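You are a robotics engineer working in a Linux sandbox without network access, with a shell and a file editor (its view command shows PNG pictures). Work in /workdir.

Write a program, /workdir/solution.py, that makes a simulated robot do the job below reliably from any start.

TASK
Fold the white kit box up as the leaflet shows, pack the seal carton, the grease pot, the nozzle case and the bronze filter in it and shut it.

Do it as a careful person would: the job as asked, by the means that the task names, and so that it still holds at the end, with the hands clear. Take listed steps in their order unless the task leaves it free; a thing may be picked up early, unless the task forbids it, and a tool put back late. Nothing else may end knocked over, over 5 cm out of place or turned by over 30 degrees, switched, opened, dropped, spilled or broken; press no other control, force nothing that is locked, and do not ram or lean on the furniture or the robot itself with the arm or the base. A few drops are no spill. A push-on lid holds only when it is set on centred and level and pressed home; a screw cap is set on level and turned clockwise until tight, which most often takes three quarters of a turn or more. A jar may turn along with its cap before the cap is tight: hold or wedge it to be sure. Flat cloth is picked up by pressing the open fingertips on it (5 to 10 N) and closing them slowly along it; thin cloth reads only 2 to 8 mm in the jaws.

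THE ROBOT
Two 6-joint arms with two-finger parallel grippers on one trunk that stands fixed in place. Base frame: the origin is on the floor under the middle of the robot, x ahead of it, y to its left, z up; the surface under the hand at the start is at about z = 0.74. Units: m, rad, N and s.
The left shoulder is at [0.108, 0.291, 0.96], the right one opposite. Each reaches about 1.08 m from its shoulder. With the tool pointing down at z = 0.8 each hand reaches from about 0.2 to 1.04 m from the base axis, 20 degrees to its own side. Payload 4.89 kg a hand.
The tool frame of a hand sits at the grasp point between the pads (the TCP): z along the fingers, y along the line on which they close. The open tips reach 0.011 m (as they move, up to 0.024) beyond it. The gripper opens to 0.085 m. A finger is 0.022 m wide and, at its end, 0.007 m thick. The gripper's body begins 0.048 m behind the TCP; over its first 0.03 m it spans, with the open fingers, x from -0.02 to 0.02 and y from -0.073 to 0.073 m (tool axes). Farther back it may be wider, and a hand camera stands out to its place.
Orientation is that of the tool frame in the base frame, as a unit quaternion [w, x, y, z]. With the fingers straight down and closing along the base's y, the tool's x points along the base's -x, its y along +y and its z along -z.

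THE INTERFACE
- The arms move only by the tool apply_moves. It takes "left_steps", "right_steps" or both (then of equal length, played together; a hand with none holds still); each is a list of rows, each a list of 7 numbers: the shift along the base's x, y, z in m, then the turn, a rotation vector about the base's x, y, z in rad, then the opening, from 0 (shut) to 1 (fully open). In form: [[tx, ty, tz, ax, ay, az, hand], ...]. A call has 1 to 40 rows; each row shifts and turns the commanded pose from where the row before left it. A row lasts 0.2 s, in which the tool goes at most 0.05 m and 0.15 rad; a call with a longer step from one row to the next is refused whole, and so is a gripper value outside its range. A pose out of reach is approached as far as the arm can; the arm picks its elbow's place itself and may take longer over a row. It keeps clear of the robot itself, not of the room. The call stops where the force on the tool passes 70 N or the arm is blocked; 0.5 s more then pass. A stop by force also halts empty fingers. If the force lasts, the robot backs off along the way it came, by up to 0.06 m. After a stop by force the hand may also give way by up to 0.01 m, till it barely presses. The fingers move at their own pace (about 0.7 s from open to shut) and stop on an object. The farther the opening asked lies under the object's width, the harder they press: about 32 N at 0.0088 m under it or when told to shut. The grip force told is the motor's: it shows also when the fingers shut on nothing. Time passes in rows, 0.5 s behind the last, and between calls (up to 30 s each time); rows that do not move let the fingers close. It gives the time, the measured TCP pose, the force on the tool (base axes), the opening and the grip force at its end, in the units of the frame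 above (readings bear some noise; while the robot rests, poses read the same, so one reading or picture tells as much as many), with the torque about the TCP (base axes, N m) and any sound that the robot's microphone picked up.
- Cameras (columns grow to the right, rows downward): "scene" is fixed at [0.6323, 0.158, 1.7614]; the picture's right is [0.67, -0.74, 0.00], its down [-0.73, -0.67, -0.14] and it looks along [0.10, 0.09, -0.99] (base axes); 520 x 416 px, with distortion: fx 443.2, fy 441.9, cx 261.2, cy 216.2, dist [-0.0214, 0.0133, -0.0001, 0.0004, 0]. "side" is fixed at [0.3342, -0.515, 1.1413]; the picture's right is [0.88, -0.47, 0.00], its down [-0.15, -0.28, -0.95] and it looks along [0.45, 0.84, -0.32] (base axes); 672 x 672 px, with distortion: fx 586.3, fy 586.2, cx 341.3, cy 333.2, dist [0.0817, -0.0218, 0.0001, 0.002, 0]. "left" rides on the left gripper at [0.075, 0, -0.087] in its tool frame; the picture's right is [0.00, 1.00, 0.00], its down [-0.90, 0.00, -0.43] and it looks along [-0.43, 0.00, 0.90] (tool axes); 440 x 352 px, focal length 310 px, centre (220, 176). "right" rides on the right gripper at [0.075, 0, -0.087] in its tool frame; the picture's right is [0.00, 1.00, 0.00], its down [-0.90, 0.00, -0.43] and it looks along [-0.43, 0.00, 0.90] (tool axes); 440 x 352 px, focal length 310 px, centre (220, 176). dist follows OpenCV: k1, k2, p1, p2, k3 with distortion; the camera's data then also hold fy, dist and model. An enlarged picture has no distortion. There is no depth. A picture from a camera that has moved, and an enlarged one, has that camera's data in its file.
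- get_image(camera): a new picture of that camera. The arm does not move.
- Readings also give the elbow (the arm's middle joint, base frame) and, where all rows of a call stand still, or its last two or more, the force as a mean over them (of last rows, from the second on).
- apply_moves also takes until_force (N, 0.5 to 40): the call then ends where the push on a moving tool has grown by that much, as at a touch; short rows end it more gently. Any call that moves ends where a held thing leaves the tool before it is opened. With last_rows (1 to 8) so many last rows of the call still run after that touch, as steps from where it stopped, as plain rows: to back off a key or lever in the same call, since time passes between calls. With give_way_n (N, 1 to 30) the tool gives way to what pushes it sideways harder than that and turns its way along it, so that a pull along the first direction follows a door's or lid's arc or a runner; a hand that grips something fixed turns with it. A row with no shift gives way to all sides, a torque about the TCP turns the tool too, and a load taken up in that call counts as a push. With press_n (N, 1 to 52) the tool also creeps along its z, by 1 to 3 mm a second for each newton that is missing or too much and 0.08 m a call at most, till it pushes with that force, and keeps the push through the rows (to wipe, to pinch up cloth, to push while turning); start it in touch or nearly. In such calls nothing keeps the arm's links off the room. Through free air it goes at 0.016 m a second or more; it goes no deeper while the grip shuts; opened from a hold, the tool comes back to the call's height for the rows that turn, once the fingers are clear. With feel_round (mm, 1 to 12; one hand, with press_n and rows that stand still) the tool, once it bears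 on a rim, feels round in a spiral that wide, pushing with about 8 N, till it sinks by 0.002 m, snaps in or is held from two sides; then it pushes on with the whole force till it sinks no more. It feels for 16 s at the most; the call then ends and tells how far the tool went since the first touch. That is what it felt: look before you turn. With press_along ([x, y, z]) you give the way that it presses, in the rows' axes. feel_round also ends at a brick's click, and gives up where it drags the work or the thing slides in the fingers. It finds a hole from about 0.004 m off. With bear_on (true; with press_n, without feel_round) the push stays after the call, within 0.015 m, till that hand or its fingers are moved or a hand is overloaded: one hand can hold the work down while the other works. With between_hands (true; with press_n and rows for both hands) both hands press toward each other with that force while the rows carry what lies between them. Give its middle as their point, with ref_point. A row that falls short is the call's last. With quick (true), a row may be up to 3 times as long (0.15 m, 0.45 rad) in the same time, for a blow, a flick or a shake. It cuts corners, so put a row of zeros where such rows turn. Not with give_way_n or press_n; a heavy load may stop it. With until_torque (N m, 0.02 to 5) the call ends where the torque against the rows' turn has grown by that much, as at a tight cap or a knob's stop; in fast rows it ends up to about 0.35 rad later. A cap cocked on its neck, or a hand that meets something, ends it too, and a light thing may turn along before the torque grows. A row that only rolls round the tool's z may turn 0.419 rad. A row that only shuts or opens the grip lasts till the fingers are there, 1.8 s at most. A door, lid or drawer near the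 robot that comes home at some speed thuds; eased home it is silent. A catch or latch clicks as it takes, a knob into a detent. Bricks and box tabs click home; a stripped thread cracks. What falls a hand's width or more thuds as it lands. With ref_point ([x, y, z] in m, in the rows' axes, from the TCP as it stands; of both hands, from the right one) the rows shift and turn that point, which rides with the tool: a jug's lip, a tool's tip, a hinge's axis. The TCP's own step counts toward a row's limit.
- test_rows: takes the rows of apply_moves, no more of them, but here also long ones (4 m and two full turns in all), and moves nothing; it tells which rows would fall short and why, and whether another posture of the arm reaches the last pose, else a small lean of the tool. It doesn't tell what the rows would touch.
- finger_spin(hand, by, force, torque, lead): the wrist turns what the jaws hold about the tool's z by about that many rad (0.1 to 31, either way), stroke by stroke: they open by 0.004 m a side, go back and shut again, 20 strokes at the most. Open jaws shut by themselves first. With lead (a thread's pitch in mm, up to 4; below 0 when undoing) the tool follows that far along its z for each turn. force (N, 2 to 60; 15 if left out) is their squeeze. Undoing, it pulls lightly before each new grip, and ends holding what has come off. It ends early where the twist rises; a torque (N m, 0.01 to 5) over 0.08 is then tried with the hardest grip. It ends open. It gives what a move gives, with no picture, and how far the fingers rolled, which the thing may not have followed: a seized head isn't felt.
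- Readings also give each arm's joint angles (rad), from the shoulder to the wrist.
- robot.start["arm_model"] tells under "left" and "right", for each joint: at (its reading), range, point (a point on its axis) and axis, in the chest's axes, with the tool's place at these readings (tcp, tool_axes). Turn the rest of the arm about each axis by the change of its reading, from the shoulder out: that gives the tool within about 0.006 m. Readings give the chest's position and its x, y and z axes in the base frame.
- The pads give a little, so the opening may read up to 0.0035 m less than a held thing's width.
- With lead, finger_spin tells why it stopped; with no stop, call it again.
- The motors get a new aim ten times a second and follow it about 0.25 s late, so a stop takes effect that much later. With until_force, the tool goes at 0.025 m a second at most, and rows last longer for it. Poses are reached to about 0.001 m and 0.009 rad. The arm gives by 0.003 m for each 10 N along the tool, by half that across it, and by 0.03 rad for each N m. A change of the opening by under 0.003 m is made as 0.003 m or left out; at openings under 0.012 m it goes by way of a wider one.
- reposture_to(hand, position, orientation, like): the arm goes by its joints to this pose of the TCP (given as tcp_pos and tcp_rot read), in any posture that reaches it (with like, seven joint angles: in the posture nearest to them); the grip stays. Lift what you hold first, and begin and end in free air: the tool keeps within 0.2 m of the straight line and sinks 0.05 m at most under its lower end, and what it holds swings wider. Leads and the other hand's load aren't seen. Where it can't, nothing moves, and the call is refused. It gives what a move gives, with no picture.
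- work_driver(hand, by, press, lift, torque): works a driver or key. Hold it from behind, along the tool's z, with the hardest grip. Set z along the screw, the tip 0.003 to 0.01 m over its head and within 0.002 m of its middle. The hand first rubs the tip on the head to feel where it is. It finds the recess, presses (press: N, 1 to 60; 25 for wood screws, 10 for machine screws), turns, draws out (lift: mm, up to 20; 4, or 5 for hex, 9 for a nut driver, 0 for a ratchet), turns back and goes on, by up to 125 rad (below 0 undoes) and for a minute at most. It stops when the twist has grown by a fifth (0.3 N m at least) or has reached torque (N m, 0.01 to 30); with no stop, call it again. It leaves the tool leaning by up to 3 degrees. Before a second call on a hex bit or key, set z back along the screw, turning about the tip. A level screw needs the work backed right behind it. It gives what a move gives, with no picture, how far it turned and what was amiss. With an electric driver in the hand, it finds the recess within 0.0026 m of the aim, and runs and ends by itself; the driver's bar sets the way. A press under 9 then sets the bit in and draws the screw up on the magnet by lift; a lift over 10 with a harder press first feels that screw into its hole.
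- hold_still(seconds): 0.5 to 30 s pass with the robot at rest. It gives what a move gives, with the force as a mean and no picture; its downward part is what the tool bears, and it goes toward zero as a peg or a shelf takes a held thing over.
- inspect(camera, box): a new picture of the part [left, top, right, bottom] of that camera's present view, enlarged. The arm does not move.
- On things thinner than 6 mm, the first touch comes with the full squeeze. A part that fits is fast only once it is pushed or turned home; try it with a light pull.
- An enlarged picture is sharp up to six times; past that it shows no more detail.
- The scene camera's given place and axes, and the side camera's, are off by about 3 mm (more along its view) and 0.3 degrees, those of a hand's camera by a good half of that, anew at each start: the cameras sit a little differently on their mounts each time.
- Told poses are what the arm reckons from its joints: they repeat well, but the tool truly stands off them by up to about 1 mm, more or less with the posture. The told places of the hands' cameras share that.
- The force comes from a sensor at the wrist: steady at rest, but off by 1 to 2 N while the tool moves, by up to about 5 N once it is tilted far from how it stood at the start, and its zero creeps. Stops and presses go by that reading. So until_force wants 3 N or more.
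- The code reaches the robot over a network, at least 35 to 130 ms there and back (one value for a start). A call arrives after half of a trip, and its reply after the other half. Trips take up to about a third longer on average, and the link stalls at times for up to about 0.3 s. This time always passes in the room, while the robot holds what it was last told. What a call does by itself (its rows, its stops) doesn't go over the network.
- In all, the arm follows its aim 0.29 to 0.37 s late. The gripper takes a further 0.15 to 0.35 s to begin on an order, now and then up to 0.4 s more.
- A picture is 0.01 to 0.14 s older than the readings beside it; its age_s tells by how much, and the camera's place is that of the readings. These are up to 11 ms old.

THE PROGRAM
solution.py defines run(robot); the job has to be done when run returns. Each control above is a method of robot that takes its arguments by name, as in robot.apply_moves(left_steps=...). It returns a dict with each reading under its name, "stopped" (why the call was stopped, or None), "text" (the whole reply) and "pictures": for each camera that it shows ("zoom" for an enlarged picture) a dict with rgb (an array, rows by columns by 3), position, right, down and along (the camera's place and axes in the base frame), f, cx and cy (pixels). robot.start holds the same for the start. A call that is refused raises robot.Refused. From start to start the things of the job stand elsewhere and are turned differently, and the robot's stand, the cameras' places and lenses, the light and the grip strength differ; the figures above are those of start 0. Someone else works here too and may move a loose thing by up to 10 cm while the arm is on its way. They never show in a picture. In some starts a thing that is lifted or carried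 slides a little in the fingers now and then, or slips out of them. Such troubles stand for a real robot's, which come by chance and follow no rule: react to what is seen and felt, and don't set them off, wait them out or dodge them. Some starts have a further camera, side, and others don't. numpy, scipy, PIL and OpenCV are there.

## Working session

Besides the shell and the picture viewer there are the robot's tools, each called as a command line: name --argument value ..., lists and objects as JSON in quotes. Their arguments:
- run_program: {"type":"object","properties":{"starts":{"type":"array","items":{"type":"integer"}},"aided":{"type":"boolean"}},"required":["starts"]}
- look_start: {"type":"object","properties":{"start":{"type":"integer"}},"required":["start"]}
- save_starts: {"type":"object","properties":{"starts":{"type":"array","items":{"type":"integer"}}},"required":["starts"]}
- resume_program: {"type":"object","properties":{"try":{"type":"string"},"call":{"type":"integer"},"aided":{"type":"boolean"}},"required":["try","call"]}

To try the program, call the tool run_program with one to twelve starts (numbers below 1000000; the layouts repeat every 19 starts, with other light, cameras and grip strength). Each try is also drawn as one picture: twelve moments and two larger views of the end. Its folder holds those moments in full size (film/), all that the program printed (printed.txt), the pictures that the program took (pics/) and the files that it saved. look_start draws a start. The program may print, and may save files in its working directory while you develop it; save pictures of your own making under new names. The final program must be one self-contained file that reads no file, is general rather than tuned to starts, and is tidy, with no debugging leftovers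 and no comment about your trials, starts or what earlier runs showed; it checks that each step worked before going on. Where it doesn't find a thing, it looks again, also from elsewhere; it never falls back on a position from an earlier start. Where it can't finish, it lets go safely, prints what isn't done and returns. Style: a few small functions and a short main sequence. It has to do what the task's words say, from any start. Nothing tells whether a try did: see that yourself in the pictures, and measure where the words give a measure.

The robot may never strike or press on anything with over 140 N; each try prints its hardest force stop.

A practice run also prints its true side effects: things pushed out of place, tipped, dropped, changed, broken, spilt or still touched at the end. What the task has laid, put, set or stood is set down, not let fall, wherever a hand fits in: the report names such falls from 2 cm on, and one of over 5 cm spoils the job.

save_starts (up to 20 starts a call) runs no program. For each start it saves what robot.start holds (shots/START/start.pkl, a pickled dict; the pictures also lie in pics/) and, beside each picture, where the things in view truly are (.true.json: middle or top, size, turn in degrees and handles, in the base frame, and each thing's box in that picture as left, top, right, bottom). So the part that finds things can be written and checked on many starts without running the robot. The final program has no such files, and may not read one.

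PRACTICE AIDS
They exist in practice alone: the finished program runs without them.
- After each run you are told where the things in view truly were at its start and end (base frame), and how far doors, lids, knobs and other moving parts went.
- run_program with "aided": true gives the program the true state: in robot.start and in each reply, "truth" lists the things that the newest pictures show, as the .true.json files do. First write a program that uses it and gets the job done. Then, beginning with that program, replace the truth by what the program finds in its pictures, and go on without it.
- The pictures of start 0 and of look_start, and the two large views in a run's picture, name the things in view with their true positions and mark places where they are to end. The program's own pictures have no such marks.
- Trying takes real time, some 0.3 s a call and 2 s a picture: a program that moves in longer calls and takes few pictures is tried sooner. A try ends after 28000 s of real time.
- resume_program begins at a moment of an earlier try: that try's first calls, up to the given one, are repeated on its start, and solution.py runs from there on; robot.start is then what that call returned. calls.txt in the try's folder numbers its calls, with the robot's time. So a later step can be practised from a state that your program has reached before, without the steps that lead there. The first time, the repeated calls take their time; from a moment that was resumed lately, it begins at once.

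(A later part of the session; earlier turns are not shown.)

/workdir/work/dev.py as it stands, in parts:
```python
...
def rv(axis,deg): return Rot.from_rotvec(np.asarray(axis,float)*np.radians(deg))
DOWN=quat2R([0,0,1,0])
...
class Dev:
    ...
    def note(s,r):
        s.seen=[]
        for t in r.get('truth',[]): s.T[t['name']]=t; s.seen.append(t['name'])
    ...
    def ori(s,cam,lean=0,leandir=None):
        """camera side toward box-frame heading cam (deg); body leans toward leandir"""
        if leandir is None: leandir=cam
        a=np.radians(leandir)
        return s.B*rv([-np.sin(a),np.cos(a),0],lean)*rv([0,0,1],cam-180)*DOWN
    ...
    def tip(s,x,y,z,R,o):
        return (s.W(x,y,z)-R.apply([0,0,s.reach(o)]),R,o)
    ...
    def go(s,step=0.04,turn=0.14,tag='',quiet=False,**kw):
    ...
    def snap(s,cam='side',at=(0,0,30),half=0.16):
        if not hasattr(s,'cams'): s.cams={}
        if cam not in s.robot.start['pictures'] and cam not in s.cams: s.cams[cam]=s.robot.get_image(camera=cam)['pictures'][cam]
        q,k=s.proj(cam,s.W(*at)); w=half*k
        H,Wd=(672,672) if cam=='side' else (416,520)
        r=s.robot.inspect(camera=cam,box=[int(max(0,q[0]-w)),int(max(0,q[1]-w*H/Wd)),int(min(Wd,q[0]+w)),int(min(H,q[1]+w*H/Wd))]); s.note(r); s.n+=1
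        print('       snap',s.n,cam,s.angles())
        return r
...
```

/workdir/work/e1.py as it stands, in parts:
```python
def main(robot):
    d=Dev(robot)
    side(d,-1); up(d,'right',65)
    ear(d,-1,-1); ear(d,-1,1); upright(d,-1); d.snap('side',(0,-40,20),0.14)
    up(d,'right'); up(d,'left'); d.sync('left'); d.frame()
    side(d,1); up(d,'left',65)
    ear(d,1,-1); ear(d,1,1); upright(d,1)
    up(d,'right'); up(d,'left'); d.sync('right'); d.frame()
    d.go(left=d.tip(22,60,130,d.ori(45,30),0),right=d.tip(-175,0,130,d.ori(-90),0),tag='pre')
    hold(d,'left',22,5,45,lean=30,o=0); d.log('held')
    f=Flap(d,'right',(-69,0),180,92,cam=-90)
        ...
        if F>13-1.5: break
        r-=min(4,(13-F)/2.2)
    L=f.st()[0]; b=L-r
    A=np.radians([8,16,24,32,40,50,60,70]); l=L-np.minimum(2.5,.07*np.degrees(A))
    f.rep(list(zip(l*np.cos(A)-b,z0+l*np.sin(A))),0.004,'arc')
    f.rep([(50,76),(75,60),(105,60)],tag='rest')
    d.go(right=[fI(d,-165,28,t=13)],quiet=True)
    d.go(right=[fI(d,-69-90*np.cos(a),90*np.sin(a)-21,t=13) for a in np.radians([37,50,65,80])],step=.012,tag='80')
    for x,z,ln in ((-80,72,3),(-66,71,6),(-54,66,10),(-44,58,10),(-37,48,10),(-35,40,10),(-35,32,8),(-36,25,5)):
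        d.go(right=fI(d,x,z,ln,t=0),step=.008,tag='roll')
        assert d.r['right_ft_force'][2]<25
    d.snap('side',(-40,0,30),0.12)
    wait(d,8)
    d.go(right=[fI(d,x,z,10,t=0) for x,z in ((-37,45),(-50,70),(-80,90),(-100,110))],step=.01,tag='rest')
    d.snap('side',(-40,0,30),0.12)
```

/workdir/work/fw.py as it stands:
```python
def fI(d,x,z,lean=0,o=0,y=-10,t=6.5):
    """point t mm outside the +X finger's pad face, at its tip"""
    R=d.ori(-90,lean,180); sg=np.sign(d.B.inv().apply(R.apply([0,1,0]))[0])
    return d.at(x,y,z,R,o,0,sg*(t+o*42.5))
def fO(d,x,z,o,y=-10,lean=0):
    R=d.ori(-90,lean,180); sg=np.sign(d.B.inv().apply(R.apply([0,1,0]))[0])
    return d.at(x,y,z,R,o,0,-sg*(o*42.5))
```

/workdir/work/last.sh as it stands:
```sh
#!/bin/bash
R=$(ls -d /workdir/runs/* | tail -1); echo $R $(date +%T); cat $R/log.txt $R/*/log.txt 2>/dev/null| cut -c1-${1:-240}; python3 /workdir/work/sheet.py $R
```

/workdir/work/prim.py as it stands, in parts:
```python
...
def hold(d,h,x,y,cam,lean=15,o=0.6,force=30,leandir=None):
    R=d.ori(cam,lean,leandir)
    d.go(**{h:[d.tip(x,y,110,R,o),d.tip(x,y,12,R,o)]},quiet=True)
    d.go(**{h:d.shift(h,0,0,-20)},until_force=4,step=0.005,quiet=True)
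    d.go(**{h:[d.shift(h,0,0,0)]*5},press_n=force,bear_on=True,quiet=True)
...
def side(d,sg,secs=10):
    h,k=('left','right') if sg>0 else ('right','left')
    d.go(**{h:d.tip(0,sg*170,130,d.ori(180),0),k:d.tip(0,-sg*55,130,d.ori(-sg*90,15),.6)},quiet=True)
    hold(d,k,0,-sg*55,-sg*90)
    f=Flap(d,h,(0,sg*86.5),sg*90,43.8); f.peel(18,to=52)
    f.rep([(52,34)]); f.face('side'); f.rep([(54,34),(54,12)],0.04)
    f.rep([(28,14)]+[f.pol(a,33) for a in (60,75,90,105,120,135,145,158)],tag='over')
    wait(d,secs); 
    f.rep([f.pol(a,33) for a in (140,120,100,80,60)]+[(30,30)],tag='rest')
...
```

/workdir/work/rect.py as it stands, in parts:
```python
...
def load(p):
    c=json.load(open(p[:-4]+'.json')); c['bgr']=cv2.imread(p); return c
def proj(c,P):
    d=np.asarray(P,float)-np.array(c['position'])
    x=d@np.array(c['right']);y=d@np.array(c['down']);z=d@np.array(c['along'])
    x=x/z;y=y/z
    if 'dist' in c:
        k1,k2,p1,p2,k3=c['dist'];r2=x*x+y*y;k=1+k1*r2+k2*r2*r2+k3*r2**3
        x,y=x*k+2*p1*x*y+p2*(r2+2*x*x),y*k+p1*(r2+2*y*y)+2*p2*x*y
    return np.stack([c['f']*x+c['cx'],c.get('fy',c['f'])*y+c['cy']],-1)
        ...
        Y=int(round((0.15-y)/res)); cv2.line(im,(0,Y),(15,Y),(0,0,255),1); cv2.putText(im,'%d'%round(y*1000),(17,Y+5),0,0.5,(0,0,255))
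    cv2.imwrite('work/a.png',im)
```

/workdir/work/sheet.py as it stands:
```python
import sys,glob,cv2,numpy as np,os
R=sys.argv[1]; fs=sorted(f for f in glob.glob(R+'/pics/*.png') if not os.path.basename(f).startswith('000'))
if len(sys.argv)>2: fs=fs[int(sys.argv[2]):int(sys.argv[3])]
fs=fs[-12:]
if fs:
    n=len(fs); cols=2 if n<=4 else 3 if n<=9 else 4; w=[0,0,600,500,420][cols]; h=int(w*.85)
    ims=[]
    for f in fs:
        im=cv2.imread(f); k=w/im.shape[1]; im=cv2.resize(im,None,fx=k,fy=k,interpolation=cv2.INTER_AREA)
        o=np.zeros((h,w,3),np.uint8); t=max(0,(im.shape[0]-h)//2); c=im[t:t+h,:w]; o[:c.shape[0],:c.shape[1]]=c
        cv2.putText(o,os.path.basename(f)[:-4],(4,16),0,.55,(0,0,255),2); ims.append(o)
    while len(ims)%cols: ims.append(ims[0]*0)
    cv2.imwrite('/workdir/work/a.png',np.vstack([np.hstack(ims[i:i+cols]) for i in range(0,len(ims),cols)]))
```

View /workdir/start0/pics/000_scene.png

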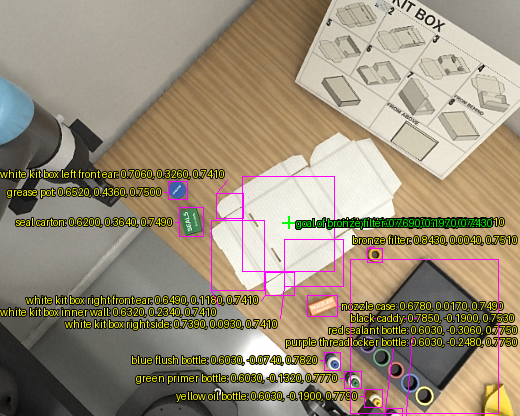

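View /workdir/work/blank_raw.png

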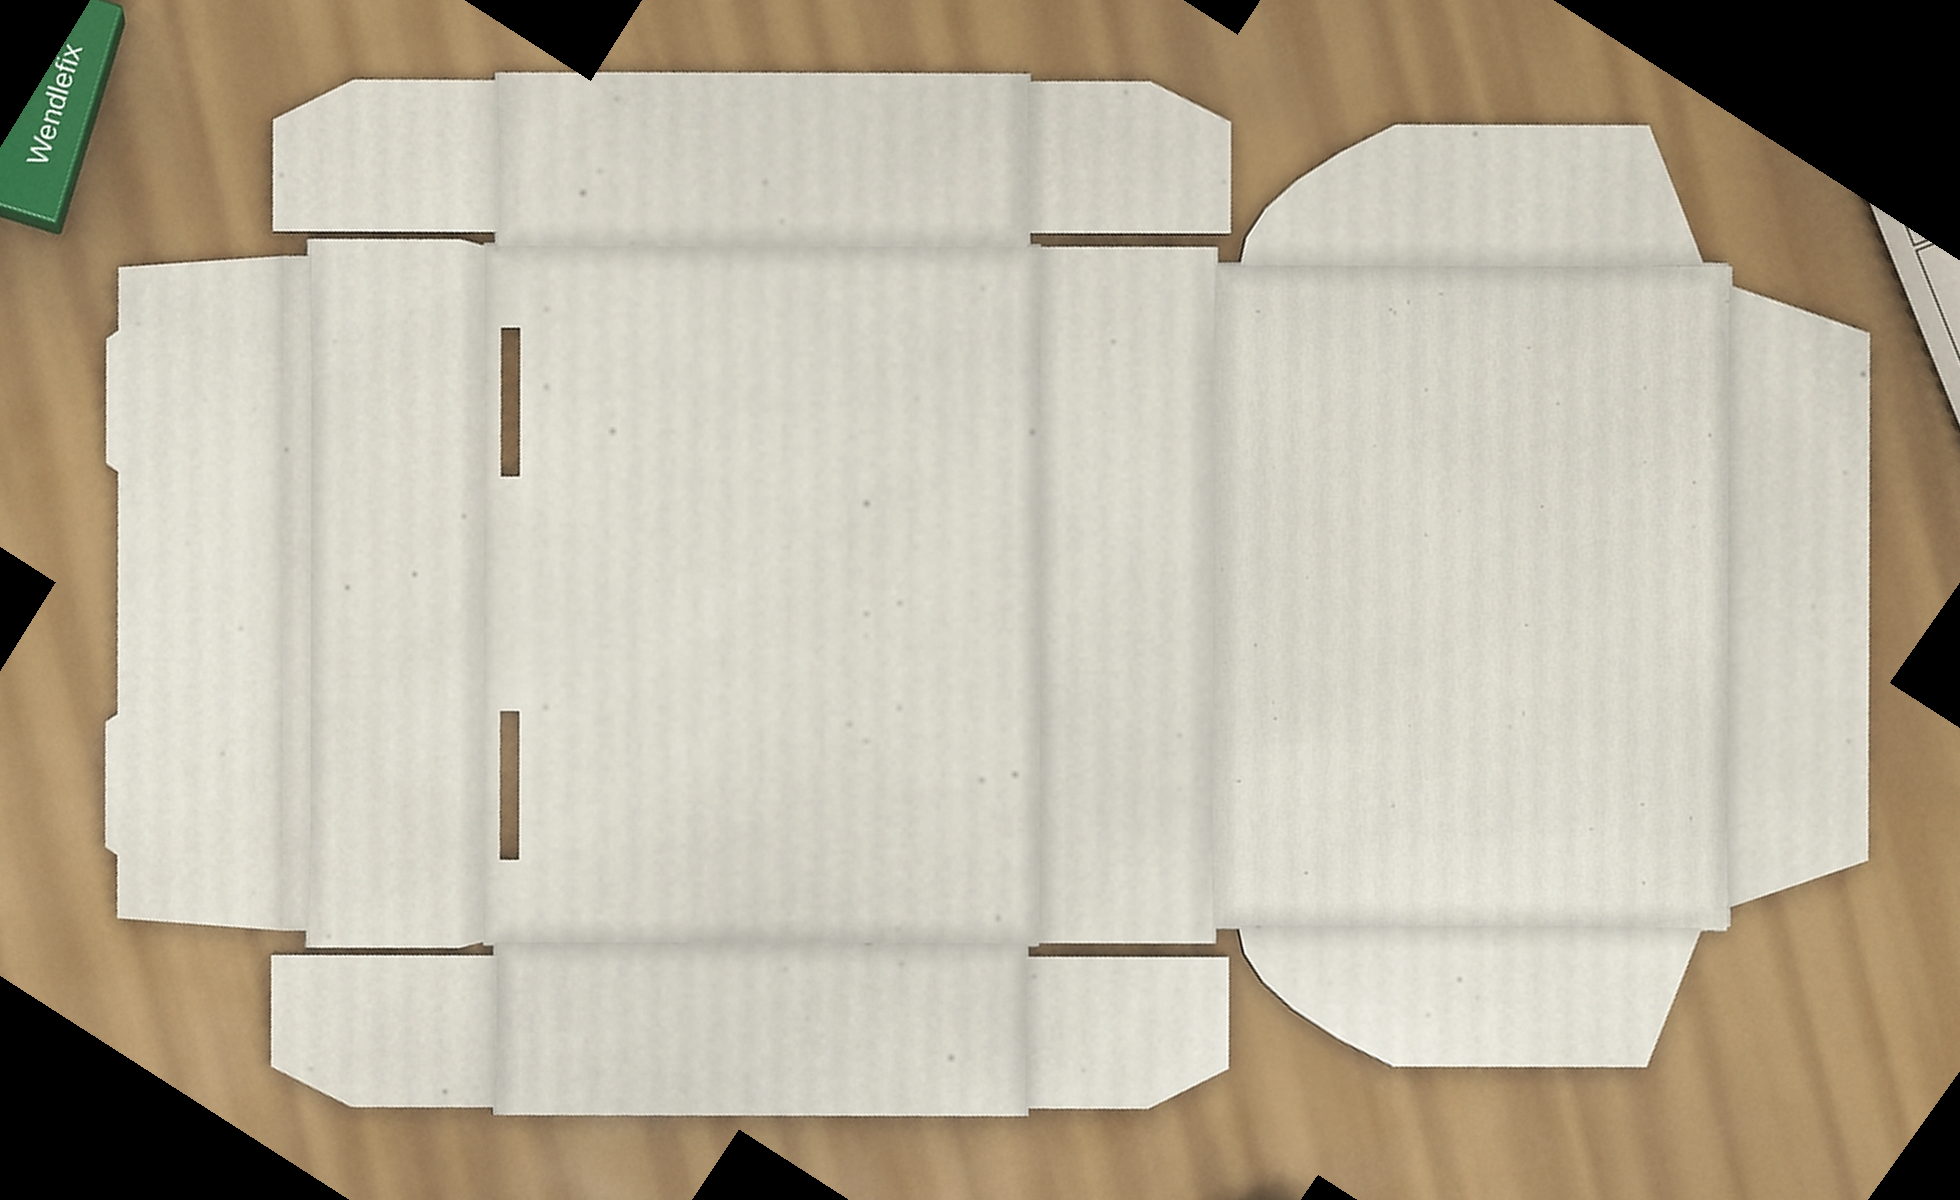

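```bash
cd /workdir; ls runs | tail -5; ls runs/028*; cat runs/028*/calls.txt | tail -20; cat runs/028*/printed.txt | tail; cat shots/6/pics/000_scene.true.json | head -c 3000
```

```text
024_start6
025_start6
026_start6
027_start6
028_start6
calls.txt
film
film.png
log.txt
pics
printed.txt
solution.py
57 128.2 s apply_moves
58 129.9 s apply_moves
59 131.3 s apply_moves
60 133.0 s apply_moves
61 134.6 s apply_moves
62 136.1 s apply_moves
63 137.0 s apply_moves
64 138.0 s apply_moves
65 145.1 s apply_moves
66 147.7 s apply_moves
67 148.6 s apply_moves
68 151.1 s apply_moves
69 152.5 s apply_moves
70 153.6 s apply_moves
71 154.7 s apply_moves
72 155.9 s apply_moves
73 157.0 s apply_moves
74 158.2 s apply_moves
75 159.1 s apply_moves
76 160.0 s apply_moves
{"time_s": 0.0, "things": [{"name": "white kit box", "centre": [0.507, 0.195, 0.741], "size": [0.173, 0.138, 0.003], "yaw": -90.0, "tilt": 0, "foot_top_z": [0.74, 0.743], "box": [210, 180, 294, 261]}, {"name": "seal carton", "centre": [0.558, 0.423, 0.749], "size": [0.056, 0.04, 0.018], "yaw": 97.0, "tilt": 0, "foot_top_z": [0.74, 0.758], "box": [191, 139, 216, 163]}, {"name": "white kit box inside", "top": [0.509, 0.195, 0.743], "size": [0.146, 0.101], "yaw": -90.0}, {"name": "grease pot", "centre": [0.456, 0.372, 0.75], "size": [0.038, 0.038, 0.02], "yaw": 35.0, "tilt": 0, "foot_top_z": [0.74, 0.76], "box": [182, 181, 198, 197]}, {"name": "nozzle case", "centre": [0.618, 0.023, 0.749], "size": [0.062, 0.026, 0.018], "yaw": -130.0, "tilt": 0, "foot_top_z": [0.74, 0.758], "box": [323, 219, 337, 244]}, {"name": "bronze filter", "centre": [0.458, 0.002, 0.751], "size": [0.029, 0.029, 0.022], "yaw": -62.0, "tilt": 0, "foot_top_z": [0.74, 0.762], "box": [289, 276, 302, 289]}, {"name": "blue flush bottle", "centre": [0.453, -0.074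, 0.782], "size": [0.027, 0.027, 0.084], "yaw": 22.0, "tilt": 0, "foot_top_z": [0.74, 0.824], "box": [311, 299, 325, 310]}, {"name": "green primer bottle", "centre": [0.453, -0.132, 0.777], "size": [0.026, 0.026, 0.074], "yaw": 22.0, "tilt": 0, "foot_top_z": [0.74, 0.814], "box": [329, 315, 343, 327]}, {"name": "white kit box left side", "centre": [0.506, 0.303, 0.741], "moves": "turns", "axis": [1.0, 0.01, 0.0], "pivot": [0.507, 0.282, 0.741], "now": 0.0, "shut_open": [90.0, 0.0], "box": [199, 171, 244, 216]}, {"name": "white kit box left front ear", "centre": [0.414, 0.302, 0.741], "handles": [[0.393, 0.293, 0.741]], "moves": "turns", "axis": [-0.01, 1.0, 0.0], "pivot": [0.441, 0.303, 0.741], "now": -0.0, "shut_open": [90.0, 0.0], "box": [188, 206, 210, 231]}, {"name": "white kit box right back ear", "centre": [0.598, 0.088, 0.741], "handles": [[0.616, 0.092, 0.741]], "moves": "turns", "axis": [0.01, -1.0, 0.0], "pivot": [0.574, 0.087, 0.741], "now": 0.0, "shut_open": [90.0, 0.0], "box": [294, 209, 314, 232]}, {"name": "white kit box right side", "centre": [0.508, 0.087, 0.741], "moves": "turns", "axis": [-1.0, -0.01, 0.0], "pivot": [0.508, 0.109, 0.741], "now": 0.0, "shut_open": [90.0, 0.0], "box": [260, 223, 306, 271]}, {"name": "yellow oil bottle", "centre": [0.453, -0.19, 0.779], "size": [0.026, 0.026, 0.078], "yaw": 22.0, "tilt": 0, "foot_top_z": [0.74, 0.818], "box": [347, 332, 363, 345]}, {"name": "white kit box left back ear", "centre": [0.597, 0.304, 0.741], "handles": [[0.615, 0.295, 0.741]], "moves": "turns", "axis": [0.01, -1.0, 0.0], "pivot": [0.572, 0.304, 0.741], "now": 0.0, "shut_open": [90.0, 0.0], "box": [233, 161, 256, 180]}, {"name": "black caddy", "centre": [0.635, -0.19, 0.753], "size": [0.262, 0.206, 0.026], "yaw": 0.0, "tilt": 0, "foot_top_z": [0.74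, 0.766], "box": [334, 244, 464, 351]}, {"name": "white kit box right lid wing", "centre": [0.687, 0.099, 0.741], "handles": [[0.697, 0.088, 0.741]], "mov
```

```bash
cd /workdir; python3 - <<'E'
import re
s=open('work/prim.py').read()
s=s.replace("k:d.tip(0,-sg*55,130,d.ori(-sg*90,15),.6)","k:d.tip(0,-sg*43,130,d.ori(-sg*90,17),.5)").replace("hold(d,k,0,-sg*55,-sg*90)","hold(d,k,0,-sg*43,-sg*90,lean=17,o=.5)")
open('work/prim.py','w').write(s)
s=open('work/e1.py').read()
s=s[:s.index("    for x,z,ln in ((-80,72,3)")]+"    d.snap('side',(-40,0,30),0.12)\n"
open('work/e1.py','w').write(s)
E
cat work/dev.py work/prim.py work/fw.py work/e1.py > solution.py
```

```text
(no output)
```

run_program --starts '[6]' --aided true

```text
start 6: the program ran to its end; ended at 146 s after 66 calls; force stops 1, the hardest at 70 N; side effects: kit box is still touched; kit box inner is still touched; picture: runs/029_start6/film.png
truly, at the start (base frame, m): white kit box middle [0.507, 0.195, 0.741], turned -90.0 degrees; seal carton middle [0.558, 0.423, 0.749], turned 97.0 degrees; white kit box inside top [0.509, 0.195, 0.743], turned -90.0 degrees; grease pot middle [0.456, 0.372, 0.75], turned 35.0 degrees; nozzle case middle [0.618, 0.023, 0.749], turned -130.0 degrees; bronze filter middle [0.458, 0.002, 0.751], turned -62.0 degrees; blue flush bottle middle [0.453, -0.074, 0.782], turned 22.0 degrees; green primer bottle middle [0.453, -0.132, 0.777], turned 22.0 degrees; white kit box left side middle [0.506, 0.303, 0.741], turned to 0.0 degrees (shut 90.0, open 0.0); white kit box left front ear middle [0.414, 0.302, 0.741], turned to -0.0 degrees (shut 90.0, open 0.0); white kit box right back ear middle [0.598, 0.088, 0.741], turned to 0.0 degrees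 (shut 90.0, open 0.0); white kit box right side middle [0.508, 0.087, 0.741], turned to 0.0 degrees (shut 90.0, open 0.0); yellow oil bottle middle [0.453, -0.19, 0.779], turned 22.0 degrees; white kit box left back ear middle [0.597, 0.304, 0.741], turned to 0.0 degrees (shut 90.0, open 0.0); black caddy middle [0.635, -0.19, 0.753], turned 0.0 degrees; white kit box right lid wing middle [0.687, 0.099, 0.741], turned to 0.0 degrees (shut 90.0, open 0.0)
truly, at the end (base frame, m): white kit box middle [0.525, 0.094, 0.741], turned -78.0 degrees; seal carton middle [0.558, 0.423, 0.749], turned 97.0 degrees; white kit box inside top [0.526, 0.094, 0.743], turned -78.0 degrees; grease pot middle [0.519, 0.363, 0.75], turned 36.0 degrees; nozzle case middle [0.616, 0.0, 0.749], turned -145.0 degrees; bronze filter middle [0.458, -0.024, 0.751], turned -47.0 degrees; white kit box inner wall middle [0.442, 0.077, 0.809], turned to 6.3 degrees (shut 90.0, open 0.0); white kit box wall top middle [0.441, 0.077, 0.785], turned to 18.8 degrees (shut 90.0, open 0.0); white kit box back wall middle [0.614, 0.112, 0.741], turned to 0.2 degrees (shut 90.0, open 0.0); white kit box front wall middle [0.449, 0.079, 0.762], turned to 67.6 degrees (shut 90.0, open 0.0); white kit box right back ear middle [0.603, 0.046, 0.763], turned to 86.8 degrees (shut 90.0, open 0.0); white kit box right front ear middle [0.471, 0.022, 0.764], turned to 87.7 degrees (shut 90.0, open 0.0); white kit box left side middle [0.504, 0.198, 0.751], turned to 26.1 degrees (shut 90.0, open 0.0); white kit box right side middle [0.542, 0.009, 0.763], turned to 88.7 degrees (shut 90.0, open 0.0); white kit box left back ear middle [0.592, 0.215, 0.751], turned to 1.3 degrees (shut 90.0, open 0.0); white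 kit box left front ear middle [0.413, 0.179, 0.751], turned to 0.9 degrees (shut 90.0, open 0.0)
truly, parts that move: white kit box left side turns from 90 (shut) to 0 (open) degrees: 0 at the start, 0 to 57.6 on the way, 26.1 at the end; white kit box left front ear turns from 90 (shut) to 0 (open) degrees: -0 at the start, -0 to 1.3 on the way, 0.9 at the end; white kit box right back ear turns from 90 (shut) to 0 (open) degrees: 0 at the start, -49 to 169.4 on the way, 86.8 at the end; white kit box right side turns from 90 (shut) to 0 (open) degrees: 0 at the start, 0 to 151.6 on the way, 88.7 at the end; white kit box left back ear turns from 90 (shut) to 0 (open) degrees: 0 at the start, 0 to 1.3 on the way, 1.3 at the end; white kit box right lid wing turns from 90 (shut) to 0 (open) degrees: 0 at the start, 0 to 0 on the way, -0 at the end; white kit box back wall turns from 90 (shut) to 0 (open) degrees: -0 at the start, -0 to 0.2 on the way, 0.2 at the end; white kit box front wall turns from 90 (shut) to 0 (open) degrees: -0 at the start, -0 to 67.6 on the way, 67.6 at the end
```

```bash
cd /workdir; work/last.sh 200; tail -3 $(ls -d runs/* | tail -1)/calls.txt
```

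```text
/workdir/runs/029_start6 07:47:30
  bite cmd 40.8 -0.7 at 42.6 -0.5 F 4.4 2.6  [0.508, 0.195, 0.741] 
  bite cmd 35.8 -0.7 at 41.4 -0.3 F 14.5 4.3  [0.508, 0.195, 0.741] 
  bite cmd 34.5 -0.7 at 41.1 -0.3 F 17.4 4.6  [0.508, 0.195, 0.741] 
  arc cmd 18.6 31.7 at 22.6 34.1 F 12.0 8.4 RS=54 [0.508, 0.195, 0.741] 
   cmd 52.0 34.0 at 51.8 33.9 F 0.4 -0.7 RS=24 [0.508, 0.195, 0.741] 
   cmd 54.0 12.0 at 53.3 12.5 F 0.7 0.3 RS=24 [0.508, 0.194, 0.741] 
  over cmd -30.0 15.3 at -26.5 21.2 F 15.1 14.3 RS=144 RFE=-18 RBE=-18 [0.508, 0.195, 0.741] 
  36.0 wait | box(2 0 1 y-89 t0) RS=152 RFE=-49 RBE=-49
  rest cmd 30.0 30.0 at 30.2 29.9 F 0.5 -0.7 RS=90 RFE=-25 RBE=-25 [0.509, 0.195, 0.741] 
  45.2 ear | R (-32.5 -67.9 12.1) e(-0.3 -0.2 -0.1) F(-0.5 0.6 -0.2) g0.0 | box(2 0 1 y-89 t0) RFE=168 RS=85 RBE=-25
  47.1 rest | R (-97.4 -60.4 65.3) e(-0.5 -0.1 -0.3) F(0.1 -0.2 -0.5) g0.0 | box(2 0 1 y-89 t0) RFE=86 RS=85 RBE=-25
  52.8 ear | R (33.3 -67.5 11.9) e(-0.4 -0.6 0.1) F(0.3 0.6 -0.6) g0.0 | box(2 -1 1 y-89 t0) RBE=169 RS=86 RFE=86
  54.7 rest | R (99.0 -60.3 64.8) e(-0.9 -0.2 0.2) F(0.2 0.0 -0.3) g0.0 | box(2 -1 1 y-89 t0) RBE=87 RS=85 RFE=86
  57.9 push | R (0.1 -99.1 24.4) e(-0.1 2.3 0.6) F(-0.5 -8.7 0.0) g0.0 | box(2 -1 1 y-89 t0) RS=92 RFE=86 RBE=87
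  59.1 upright | R (0.3 -117.3 65.1) e(-0.2 -0.7 -0.1) F(-0.5 -0.2 -0.8) g0.0 | box(2 -1 1 y-89 t0) RS=90 RFE=86 RBE=87
       snap 25 side RS=90 RFE=86 RBE=87
  bite cmd 40.8 -0.7 at 44.4 -0.5 F 11.1 2.4 RS=90 RBE=87 RFE=86 [0.51, 0.197, 0.741] 
  bite cmd 38.2 -0.7 at 43.6 -0.5 F 18.3 2.3 RS=90 RBE=87 RFE=86 [0.51, 0.197, 0.741] 
  arc cmd 21.4 33.7 at 24.3 35.6 F 8.1 5.4 RS=90 LS=58 RBE=87 RFE=86 [0.51, 0.197, 0.741] 
   cmd 52.0 34.0 at 51.3 33.8 F -0.5 -0.5 RS=90 LS=25 RBE=87 RFE=86 [0.51, 0.197, 0.741] 
   cmd 54.0 12.0 at 53.1 19.4 F -0.2 5.2 RS=90 LS=25 RFE=86 RBE=87 [0.51, 0.197, 0.741] stopped in row 13 (left hand): the force on the tool passed its limit at 70 N (the readings are from after the s
  over cmd -30.0 15.3 at -30.2 14.5 F -0.2 0.2 LS=25 RS=90 RFE=86 RBE=87 [0.513, 0.168, 0.741] 
  96.8 wait | box(4 -26 1 y-88 t0) LS=25 RS=90 RFE=86 RBE=87 stops so far: 1, the hardest at 70 N
  rest cmd 30.0 30.0 at 30.0 29.9 F -0.3 -0.2 LS=25 RS=90 RFE=86 RBE=87 [0.513, 0.168, 0.741] 
 106.0 ear | L (-33.3 68.2 10.9) e(0.5 -0.1 1.1) F(-0.0 -0.5 0.9) g0.0 | box(41 -72 1 y-83 t0) LS=24 RFE=86 RS=90 RBE=87 stops so far: 1, the hardest at 70 N
 108.0 rest | L (-98.5 60.7 63.9) e(0.4 -0.2 1.1) F(-0.4 -0.6 0.1) g0.0 | box(41 -73 1 y-82 t0) LS=26 LFE=1 RFE=86 RS=90 RBE=87 stops so far: 1, the hardest at 70 N
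 113.6 ear | L (32.7 68.8 11.3) e(-0.0 -0.8 0.7) F(-0.3 0.1 0.5) g0.0 | box(13 -96 1 y-76 t0) LS=26 LBE=1 LFE=1 RFE=86 RBE=87 RS=90 stops so far: 1, the hardest at 70 N
 115.6 rest | L (97.6 61.2 64.0) e(0.3 -0.7 1.0) F(-0.5 -0.5 0.0) g0.0 | box(13 -98 1 y-78 t0) LS=26 LBE=1 LFE=1 RFE=86 RBE=87 RS=90 stops so far: 1, the hardest at 70 N
 118.7 push | L (0.2 96.5 23.8) e(-0.3 -0.0 1.2) F(-0.4 0.4 0.5) g0.0 | box(13 -97 1 y-78 t0) LS=26 LFE=1 LBE=1 RFE=86 RBE=87 RS=90 stops so far: 1, the hardest at 70 N
 119.8 upright | L (-0.3 118.9 63.9) e(0.2 -0.9 1.1) F(-0.4 -0.3 0.3) g0.0 | box(13 -97 1 y-78 t0) LS=26 LFE=1 LBE=1 RFE=86 RBE=87 RS=90 stops so far: 1, the hardest at 70 N
 124.2 pre | L (21.2 60.3 129.0) e(0.8 -0.2 1.0) F(0.0 -0.4 0.4) g0.0 | R (-174.8 -0.2 130.8) e(-0.1 0.2 -0.8) F(0.1 -0.4 0.1) g0.0 | box(0 0 1 y-78 t0) LS=26 LBE=1 RFE=86 RBE=87 LFE=1 RS=90 stops so 
 128.8 held | L (21.5 4.9 7.6) e(0.0 0.0 0.0) F(3.1 9.8 27.9) g0.0 | R (-175.1 -0.1 131.0) e(0.1 0.1 -1.0) F(0.1 0.2 -0.1) g0.0 | box(-0 -1 1 y-78 t0) RBE=87 LS=26 RS=90 LBE=1 RFE=86 LFE=1 stops so fa
  bite cmd 88.0 -3.0 at 90.0 -2.1 F 5.9 1.4 RBE=87 LS=26 RS=90 LBE=1 RFE=86 LFE=1 [0.524, 0.095, 0.741] 
  bite cmd 84.8 -3.0 at 89.6 -2.5 F 13.9 3.1 RBE=87 LS=26 RS=90 LBE=1 RFE=86 LFE=1 [0.525, 0.095, 0.741] 
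  arc cmd 25.0 78.8 at 26.1 80.0 F 2.0 0.2 IW=9 WT=22 RBE=87 FW=57 LS=26 RS=89 RFE=87 LBE=1 LFE=1 [0.525, 0.094, 0.741] 
  rest cmd 105.0 60.0 at 105.4 61.1 F -0.1 -0.1 IW=1 RBE=87 WT=10 LS=26 RS=89 LBE=1 FW=25 RFE=86 [0.525, 0.094, 0.741] 
 146.2 80 | R (-98.2 -10.1 68.3) e(0.6 0.1 -0.7) F(-2.0 -0.7 -0.5) g0.0 | box(0 -3 1 y-78 t0) IW=6 WT=19 FW=68 RBE=87 RFE=88 LS=26 RS=89 LBE=1 LFE=1 stops so far: 1, the hardest at 70 N
       snap 64 side IW=6 WT=19 FW=68 RBE=87 RFE=88 LS=26 RS=89 LBE=1 LFE=1
64 143.7 s apply_moves
65 146.2 s apply_moves
66 146.3 s inspect
```

```bash
cd /workdir; grep -n "stopped" runs/029_start6/log.txt | cut -c1-600; ls runs/029_start6/film; cat runs/029_start6/calls.txt | sed -n 28,45p
```

```text
21:   cmd 54.0 12.0 at 53.1 19.4 F -0.2 5.2 RS=90 LS=25 RFE=86 RBE=87 [0.51, 0.197, 0.741] stopped in row 13 (left hand): the force on the tool passed its limit at 70 N (the readings are from after the stop); the commanded pose is now the measured one
00_0s.png
01_12s.png
02_25s.png
03_42s.png
04_53s.png
05_65s.png
06_71s.png
07_83s.png
08_103s.png
09_117s.png
10_132s.png
11_146s.png
28 61.5 s apply_moves
29 64.6 s apply_moves
30 66.2 s apply_moves
31 67.4 s apply_moves
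32 69.2 s apply_moves
33 70.9 s apply_moves
34 72.3 s apply_moves
35 73.8 s apply_moves
36 74.8 s apply_moves
37 78.1 s apply_moves
38 79.6 s apply_moves
39 83.1 s apply_moves
40 86.3 s apply_moves
41 96.8 s hold_still
42 100.0 s apply_moves
43 100.9 s apply_moves
44 102.7 s apply_moves
45 106.0 s apply_moves
```

View /workdir/runs/029_start6/film.png

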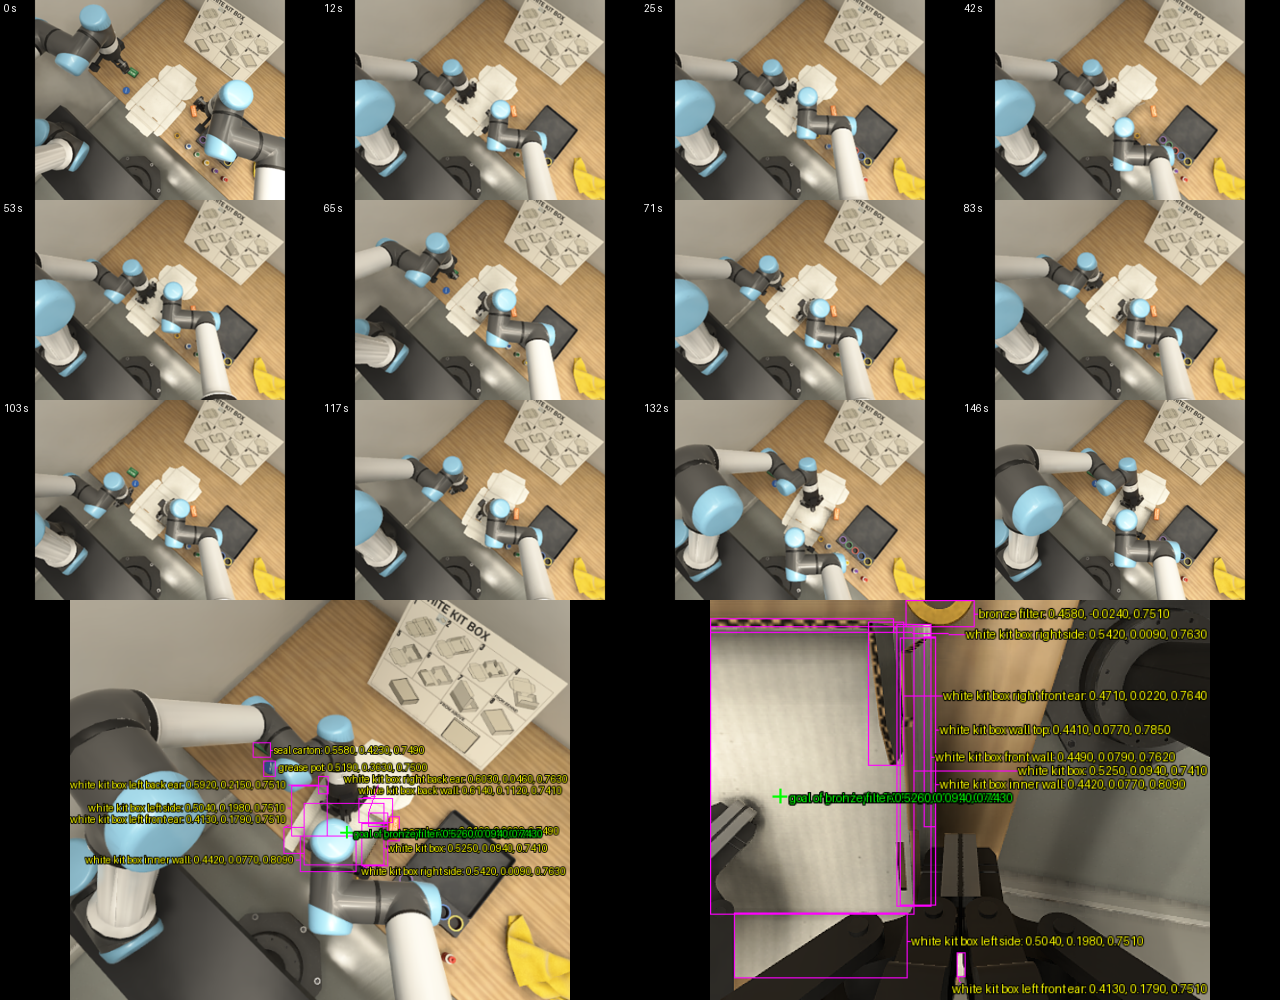

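```bash
cd /workdir; cat > work/top.py <<'E'
import sys; sys.path.insert(0,'work')
from rect import *
ims=[]
for n in map(int,sys.argv[1:]):
    c=load(f'shots/{n}/pics/000_scene.png'); res=0.002
    Y,X=np.meshgrid(np.arange(0.9,-0.5,-res),np.arange(1.35,0.25,-res))
    q=proj(c,np.dstack([X,Y,X*0+0.74])).astype(np.float32)
    im=cv2.remap(c['bgr'],q[...,0]-.5,q[...,1]-.5,cv2.INTER_CUBIC)
    for y in np.arange(-0.4,0.9,0.1):
        u=int(round((0.9-y)/res)); cv2.line(im,(u,0),(u,10),(0,0,255)); cv2.putText(im,'%.1f'%y,(u-10,22),0,0.35,(0,0,255))
    for x in np.arange(0.3,1.35,0.1):
        v=int(round((1.35-x)/res)); cv2.line(im,(0,v),(10,v),(0,0,255)); cv2.putText(im,'%.1f'%x,(12,v+4),0,0.35,(0,0,255))
    cv2.putText(im,str(n),(60,60),0,1,(0,255,255),2)
    ims.append(im)
while len(ims)%2: ims.append(ims[0]*0)
cv2.imwrite('work/a.png',np.vstack([np.hstack(ims[i:i+2]) for i in range(0,len(ims),2)]))
E
python3 work/top.py 0 3 6 13 15 7
```

```text
(no output)
```

View /workdir/work/a.png

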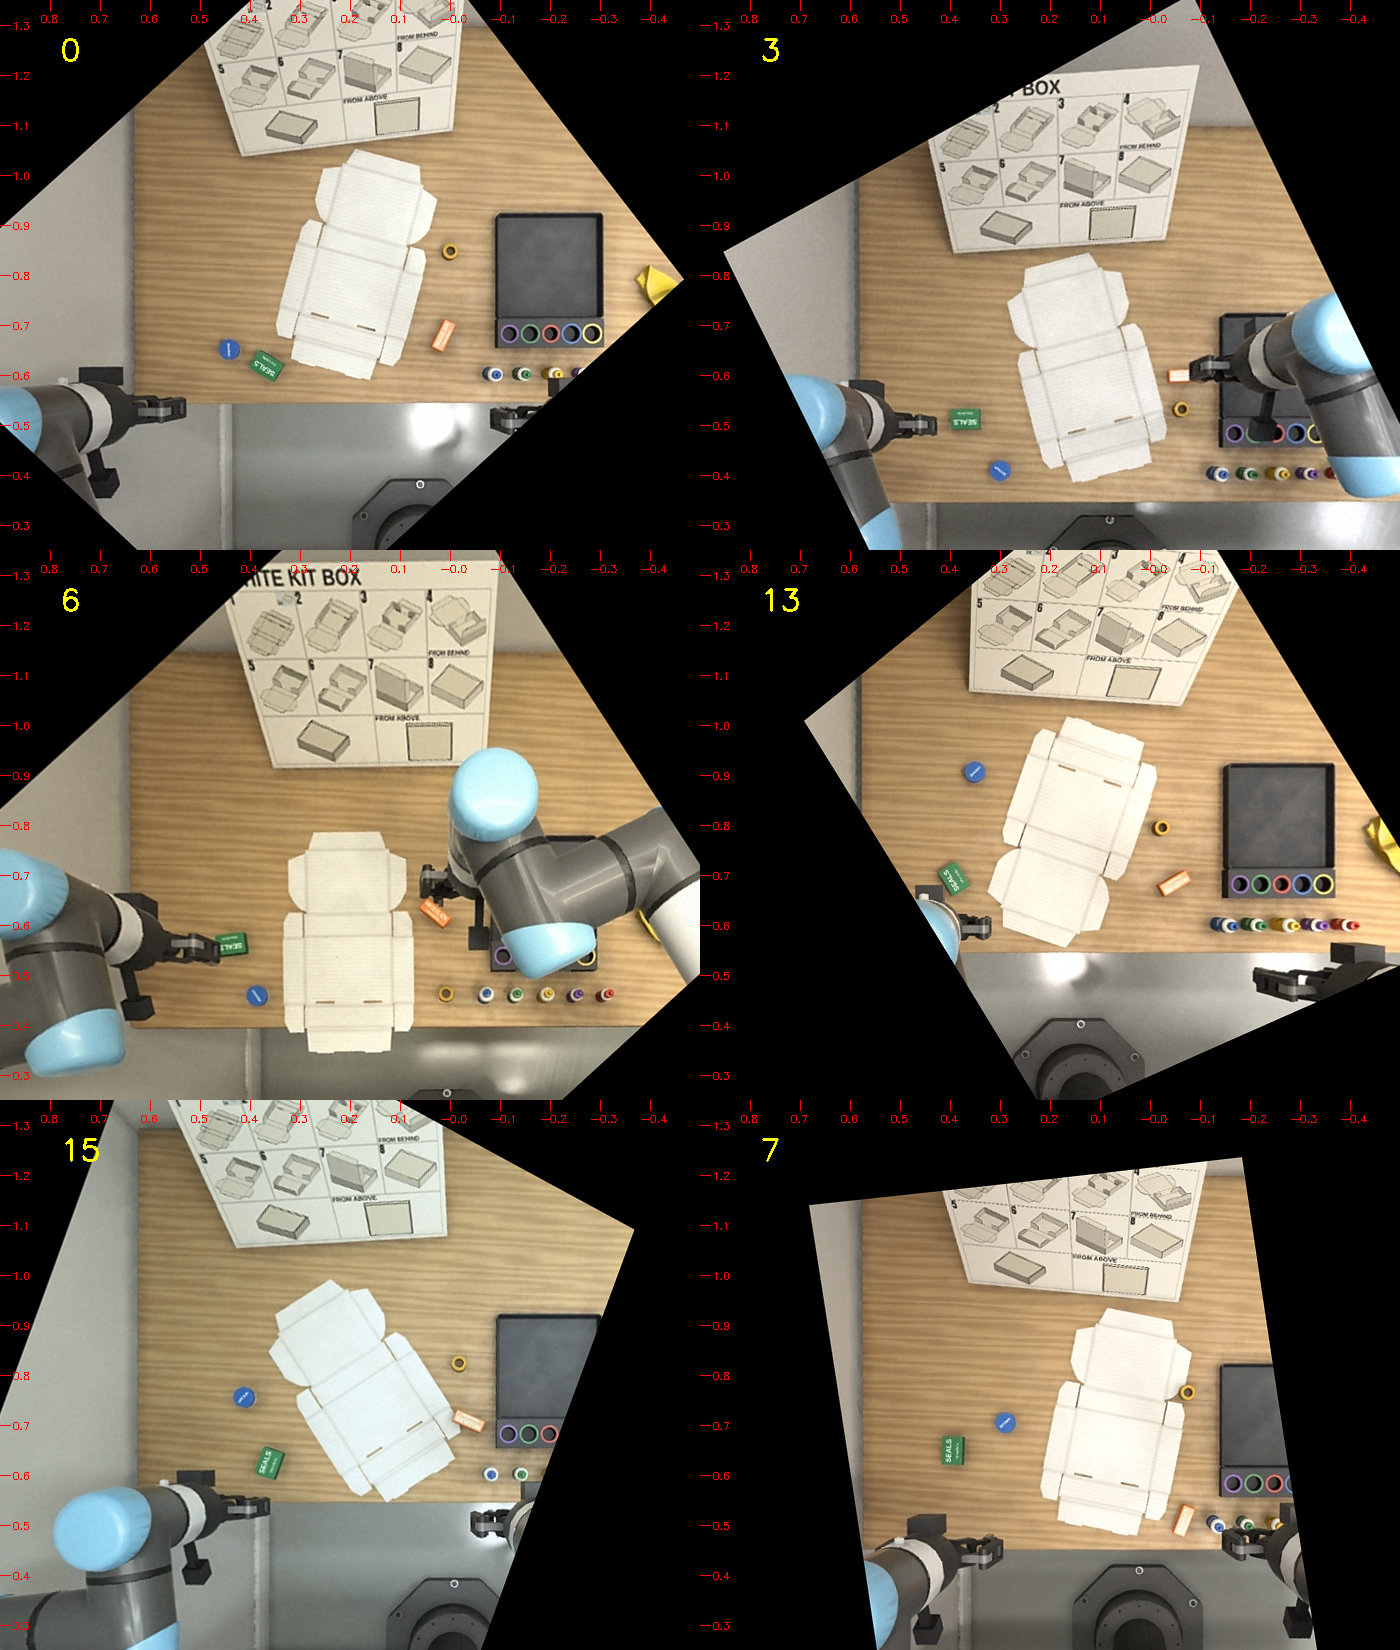

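```bash
cd /workdir; cat >> work/prim.py <<'E'
def park(d,name,h,x,y):
    d.snap('scene',(0,100,0),0.4)
    t=d.T[name]; R=rv([0,0,1],(t['yaw']+90)%180-90 if t['size'][0]!=t['size'][1] else 0)*DOWN
    d.go(**{h:(np.array([*t['centre'][:2],0.90]),R,1)},quiet=True)
    d.r=d.robot.get_image(camera=h); d.note(d.r); c=d.T[name]['centre']
    d.go(**{h:[(np.array([*c[:2],0.85]),R,.8),(np.array([*c[:2],0.766]),R,.8),(np.array([*c[:2],0.766]),R,0.1)]},quiet=True)
    d.go(**{h:[(np.array([*c[:2],0.85]),R,.1),(np.array([x,y,0.85]),R,.1),(np.array([x,y,0.767]),R,.1),(np.array([x,y,0.767]),R,.1),(np.array([x,y,0.767]),R,.8),(np.array([x,y,0.88]),R,.8)]},quiet=True)
E
sed -i "s/^    side(d,-1); up(d,'right',65)/    park(d,'grease pot','left',0.46,0.56)\n&/" work/e1.py
cat work/dev.py work/prim.py work/fw.py work/e1.py > solution.py
```

```text
(no output)
```

run_program --starts '[6]' --aided true

```text
start 6: the program ran to its end; ended at 156 s after 71 calls; force stops 0; side effects: kit box is still touched; kit box inner is still touched; kit grease was dropped, not set down; grease pot was let fall 8 cm into its place; picture: runs/030_start6/film.png
truly, at the start (base frame, m): white kit box middle [0.507, 0.195, 0.741], turned -90.0 degrees; seal carton middle [0.558, 0.423, 0.749], turned 97.0 degrees; white kit box inside top [0.509, 0.195, 0.743], turned -90.0 degrees; grease pot middle [0.456, 0.372, 0.75], turned 35.0 degrees; nozzle case middle [0.618, 0.023, 0.749], turned -130.0 degrees; bronze filter middle [0.458, 0.002, 0.751], turned -62.0 degrees; blue flush bottle middle [0.453, -0.074, 0.782], turned 22.0 degrees; green primer bottle middle [0.453, -0.132, 0.777], turned 22.0 degrees; white kit box left side middle [0.506, 0.303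, 0.741], turned to 0.0 degrees (shut 90.0, open 0.0); white kit box left front ear middle [0.414, 0.302, 0.741], turned to -0.0 degrees (shut 90.0, open 0.0); white kit box right back ear middle [0.598, 0.088, 0.741], turned to 0.0 degrees (shut 90.0, open 0.0); white kit box right side middle [0.508, 0.087, 0.741], turned to 0.0 degrees (shut 90.0, open 0.0); yellow oil bottle middle [0.453, -0.19, 0.779], turned 22.0 degrees; white kit box left back ear middle [0.597, 0.304, 0.741], turned to 0.0 degrees (shut 90.0, open 0.0); black caddy middle [0.635, -0.19, 0.753], turned 0.0 degrees; white kit box right lid wing middle [0.687, 0.099, 0.741], turned to 0.0 degrees (shut 90.0, open 0.0)
truly, at the end (base frame, m): white kit box middle [0.511, 0.196, 0.741], turned -90.0 degrees; seal carton middle [0.558, 0.423, 0.749], turned 97.0 degrees; white kit box inside top [0.513, 0.196, 0.743], turned -90.0 degrees; grease pot middle [0.473, 0.495, 0.75], turned 26.0 degrees; nozzle case middle [0.618, 0.023, 0.749], turned -130.0 degrees; bronze filter middle [0.458, 0.002, 0.751], turned -62.0 degrees; white kit box inner wall middle [0.427, 0.196, 0.81], turned to 5.6 degrees (shut 90.0, open 0.0); white kit box wall top middle [0.427, 0.196, 0.785], turned to 16.1 degrees (shut 90.0, open 0.0); white kit box left back ear middle [0.578, 0.26, 0.763], turned to 85.7 degrees (shut 90.0, open 0.0); white kit box back wall middle [0.602, 0.197, 0.741], turned to 0.2 degrees (shut 90.0, open 0.0); white kit box front wall middle [0.434, 0.196, 0.762], turned to 69.5 degrees (shut 90.0, open 0.0); white kit box left side middle [0.51, 0.283, 0.763], turned to 88.9 degrees (shut 90.0, open 0.0); white kit box right back ear middle [0.578, 0.134, 0.763], turned to 87.2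 degrees (shut 90.0, open 0.0); white kit box right front ear middle [0.445, 0.136, 0.763], turned to 88.0 degrees (shut 90.0, open 0.0); white kit box left front ear middle [0.444, 0.256, 0.763], turned to 87.9 degrees (shut 90.0, open 0.0); white kit box right side middle [0.512, 0.109, 0.763], turned to 89.0 degrees (shut 90.0, open 0.0)
truly, parts that move: white kit box left side turns from 90 (shut) to 0 (open) degrees: 0 at the start, 0 to 155.4 on the way, 88.9 at the end; white kit box left front ear turns from 90 (shut) to 0 (open) degrees: -0 at the start, -61.8 to 166 on the way, 87.9 at the end; white kit box right back ear turns from 90 (shut) to 0 (open) degrees: 0 at the start, -51.7 to 169.2 on the way, 87.2 at the end; white kit box right side turns from 90 (shut) to 0 (open) degrees: 0 at the start, 0 to 152.4 on the way, 89 at the end; white kit box left back ear turns from 90 (shut) to 0 (open) degrees: 0 at the start, -61.7 to 167.1 on the way, 85.7 at the end; white kit box right lid wing turns from 90 (shut) to 0 (open) degrees: 0 at the start, 0 to 0 on the way, -0 at the end; white kit box front wall turns from 90 (shut) to 0 (open) degrees: -0 at the start, -0 to 69.5 on the way, 69.5 at the end; white kit box wall top turns from 90 (shut) to 0 (open) degrees: -0 at the start, -0.4 to 21.4 on the way, 16.1 at the end
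```

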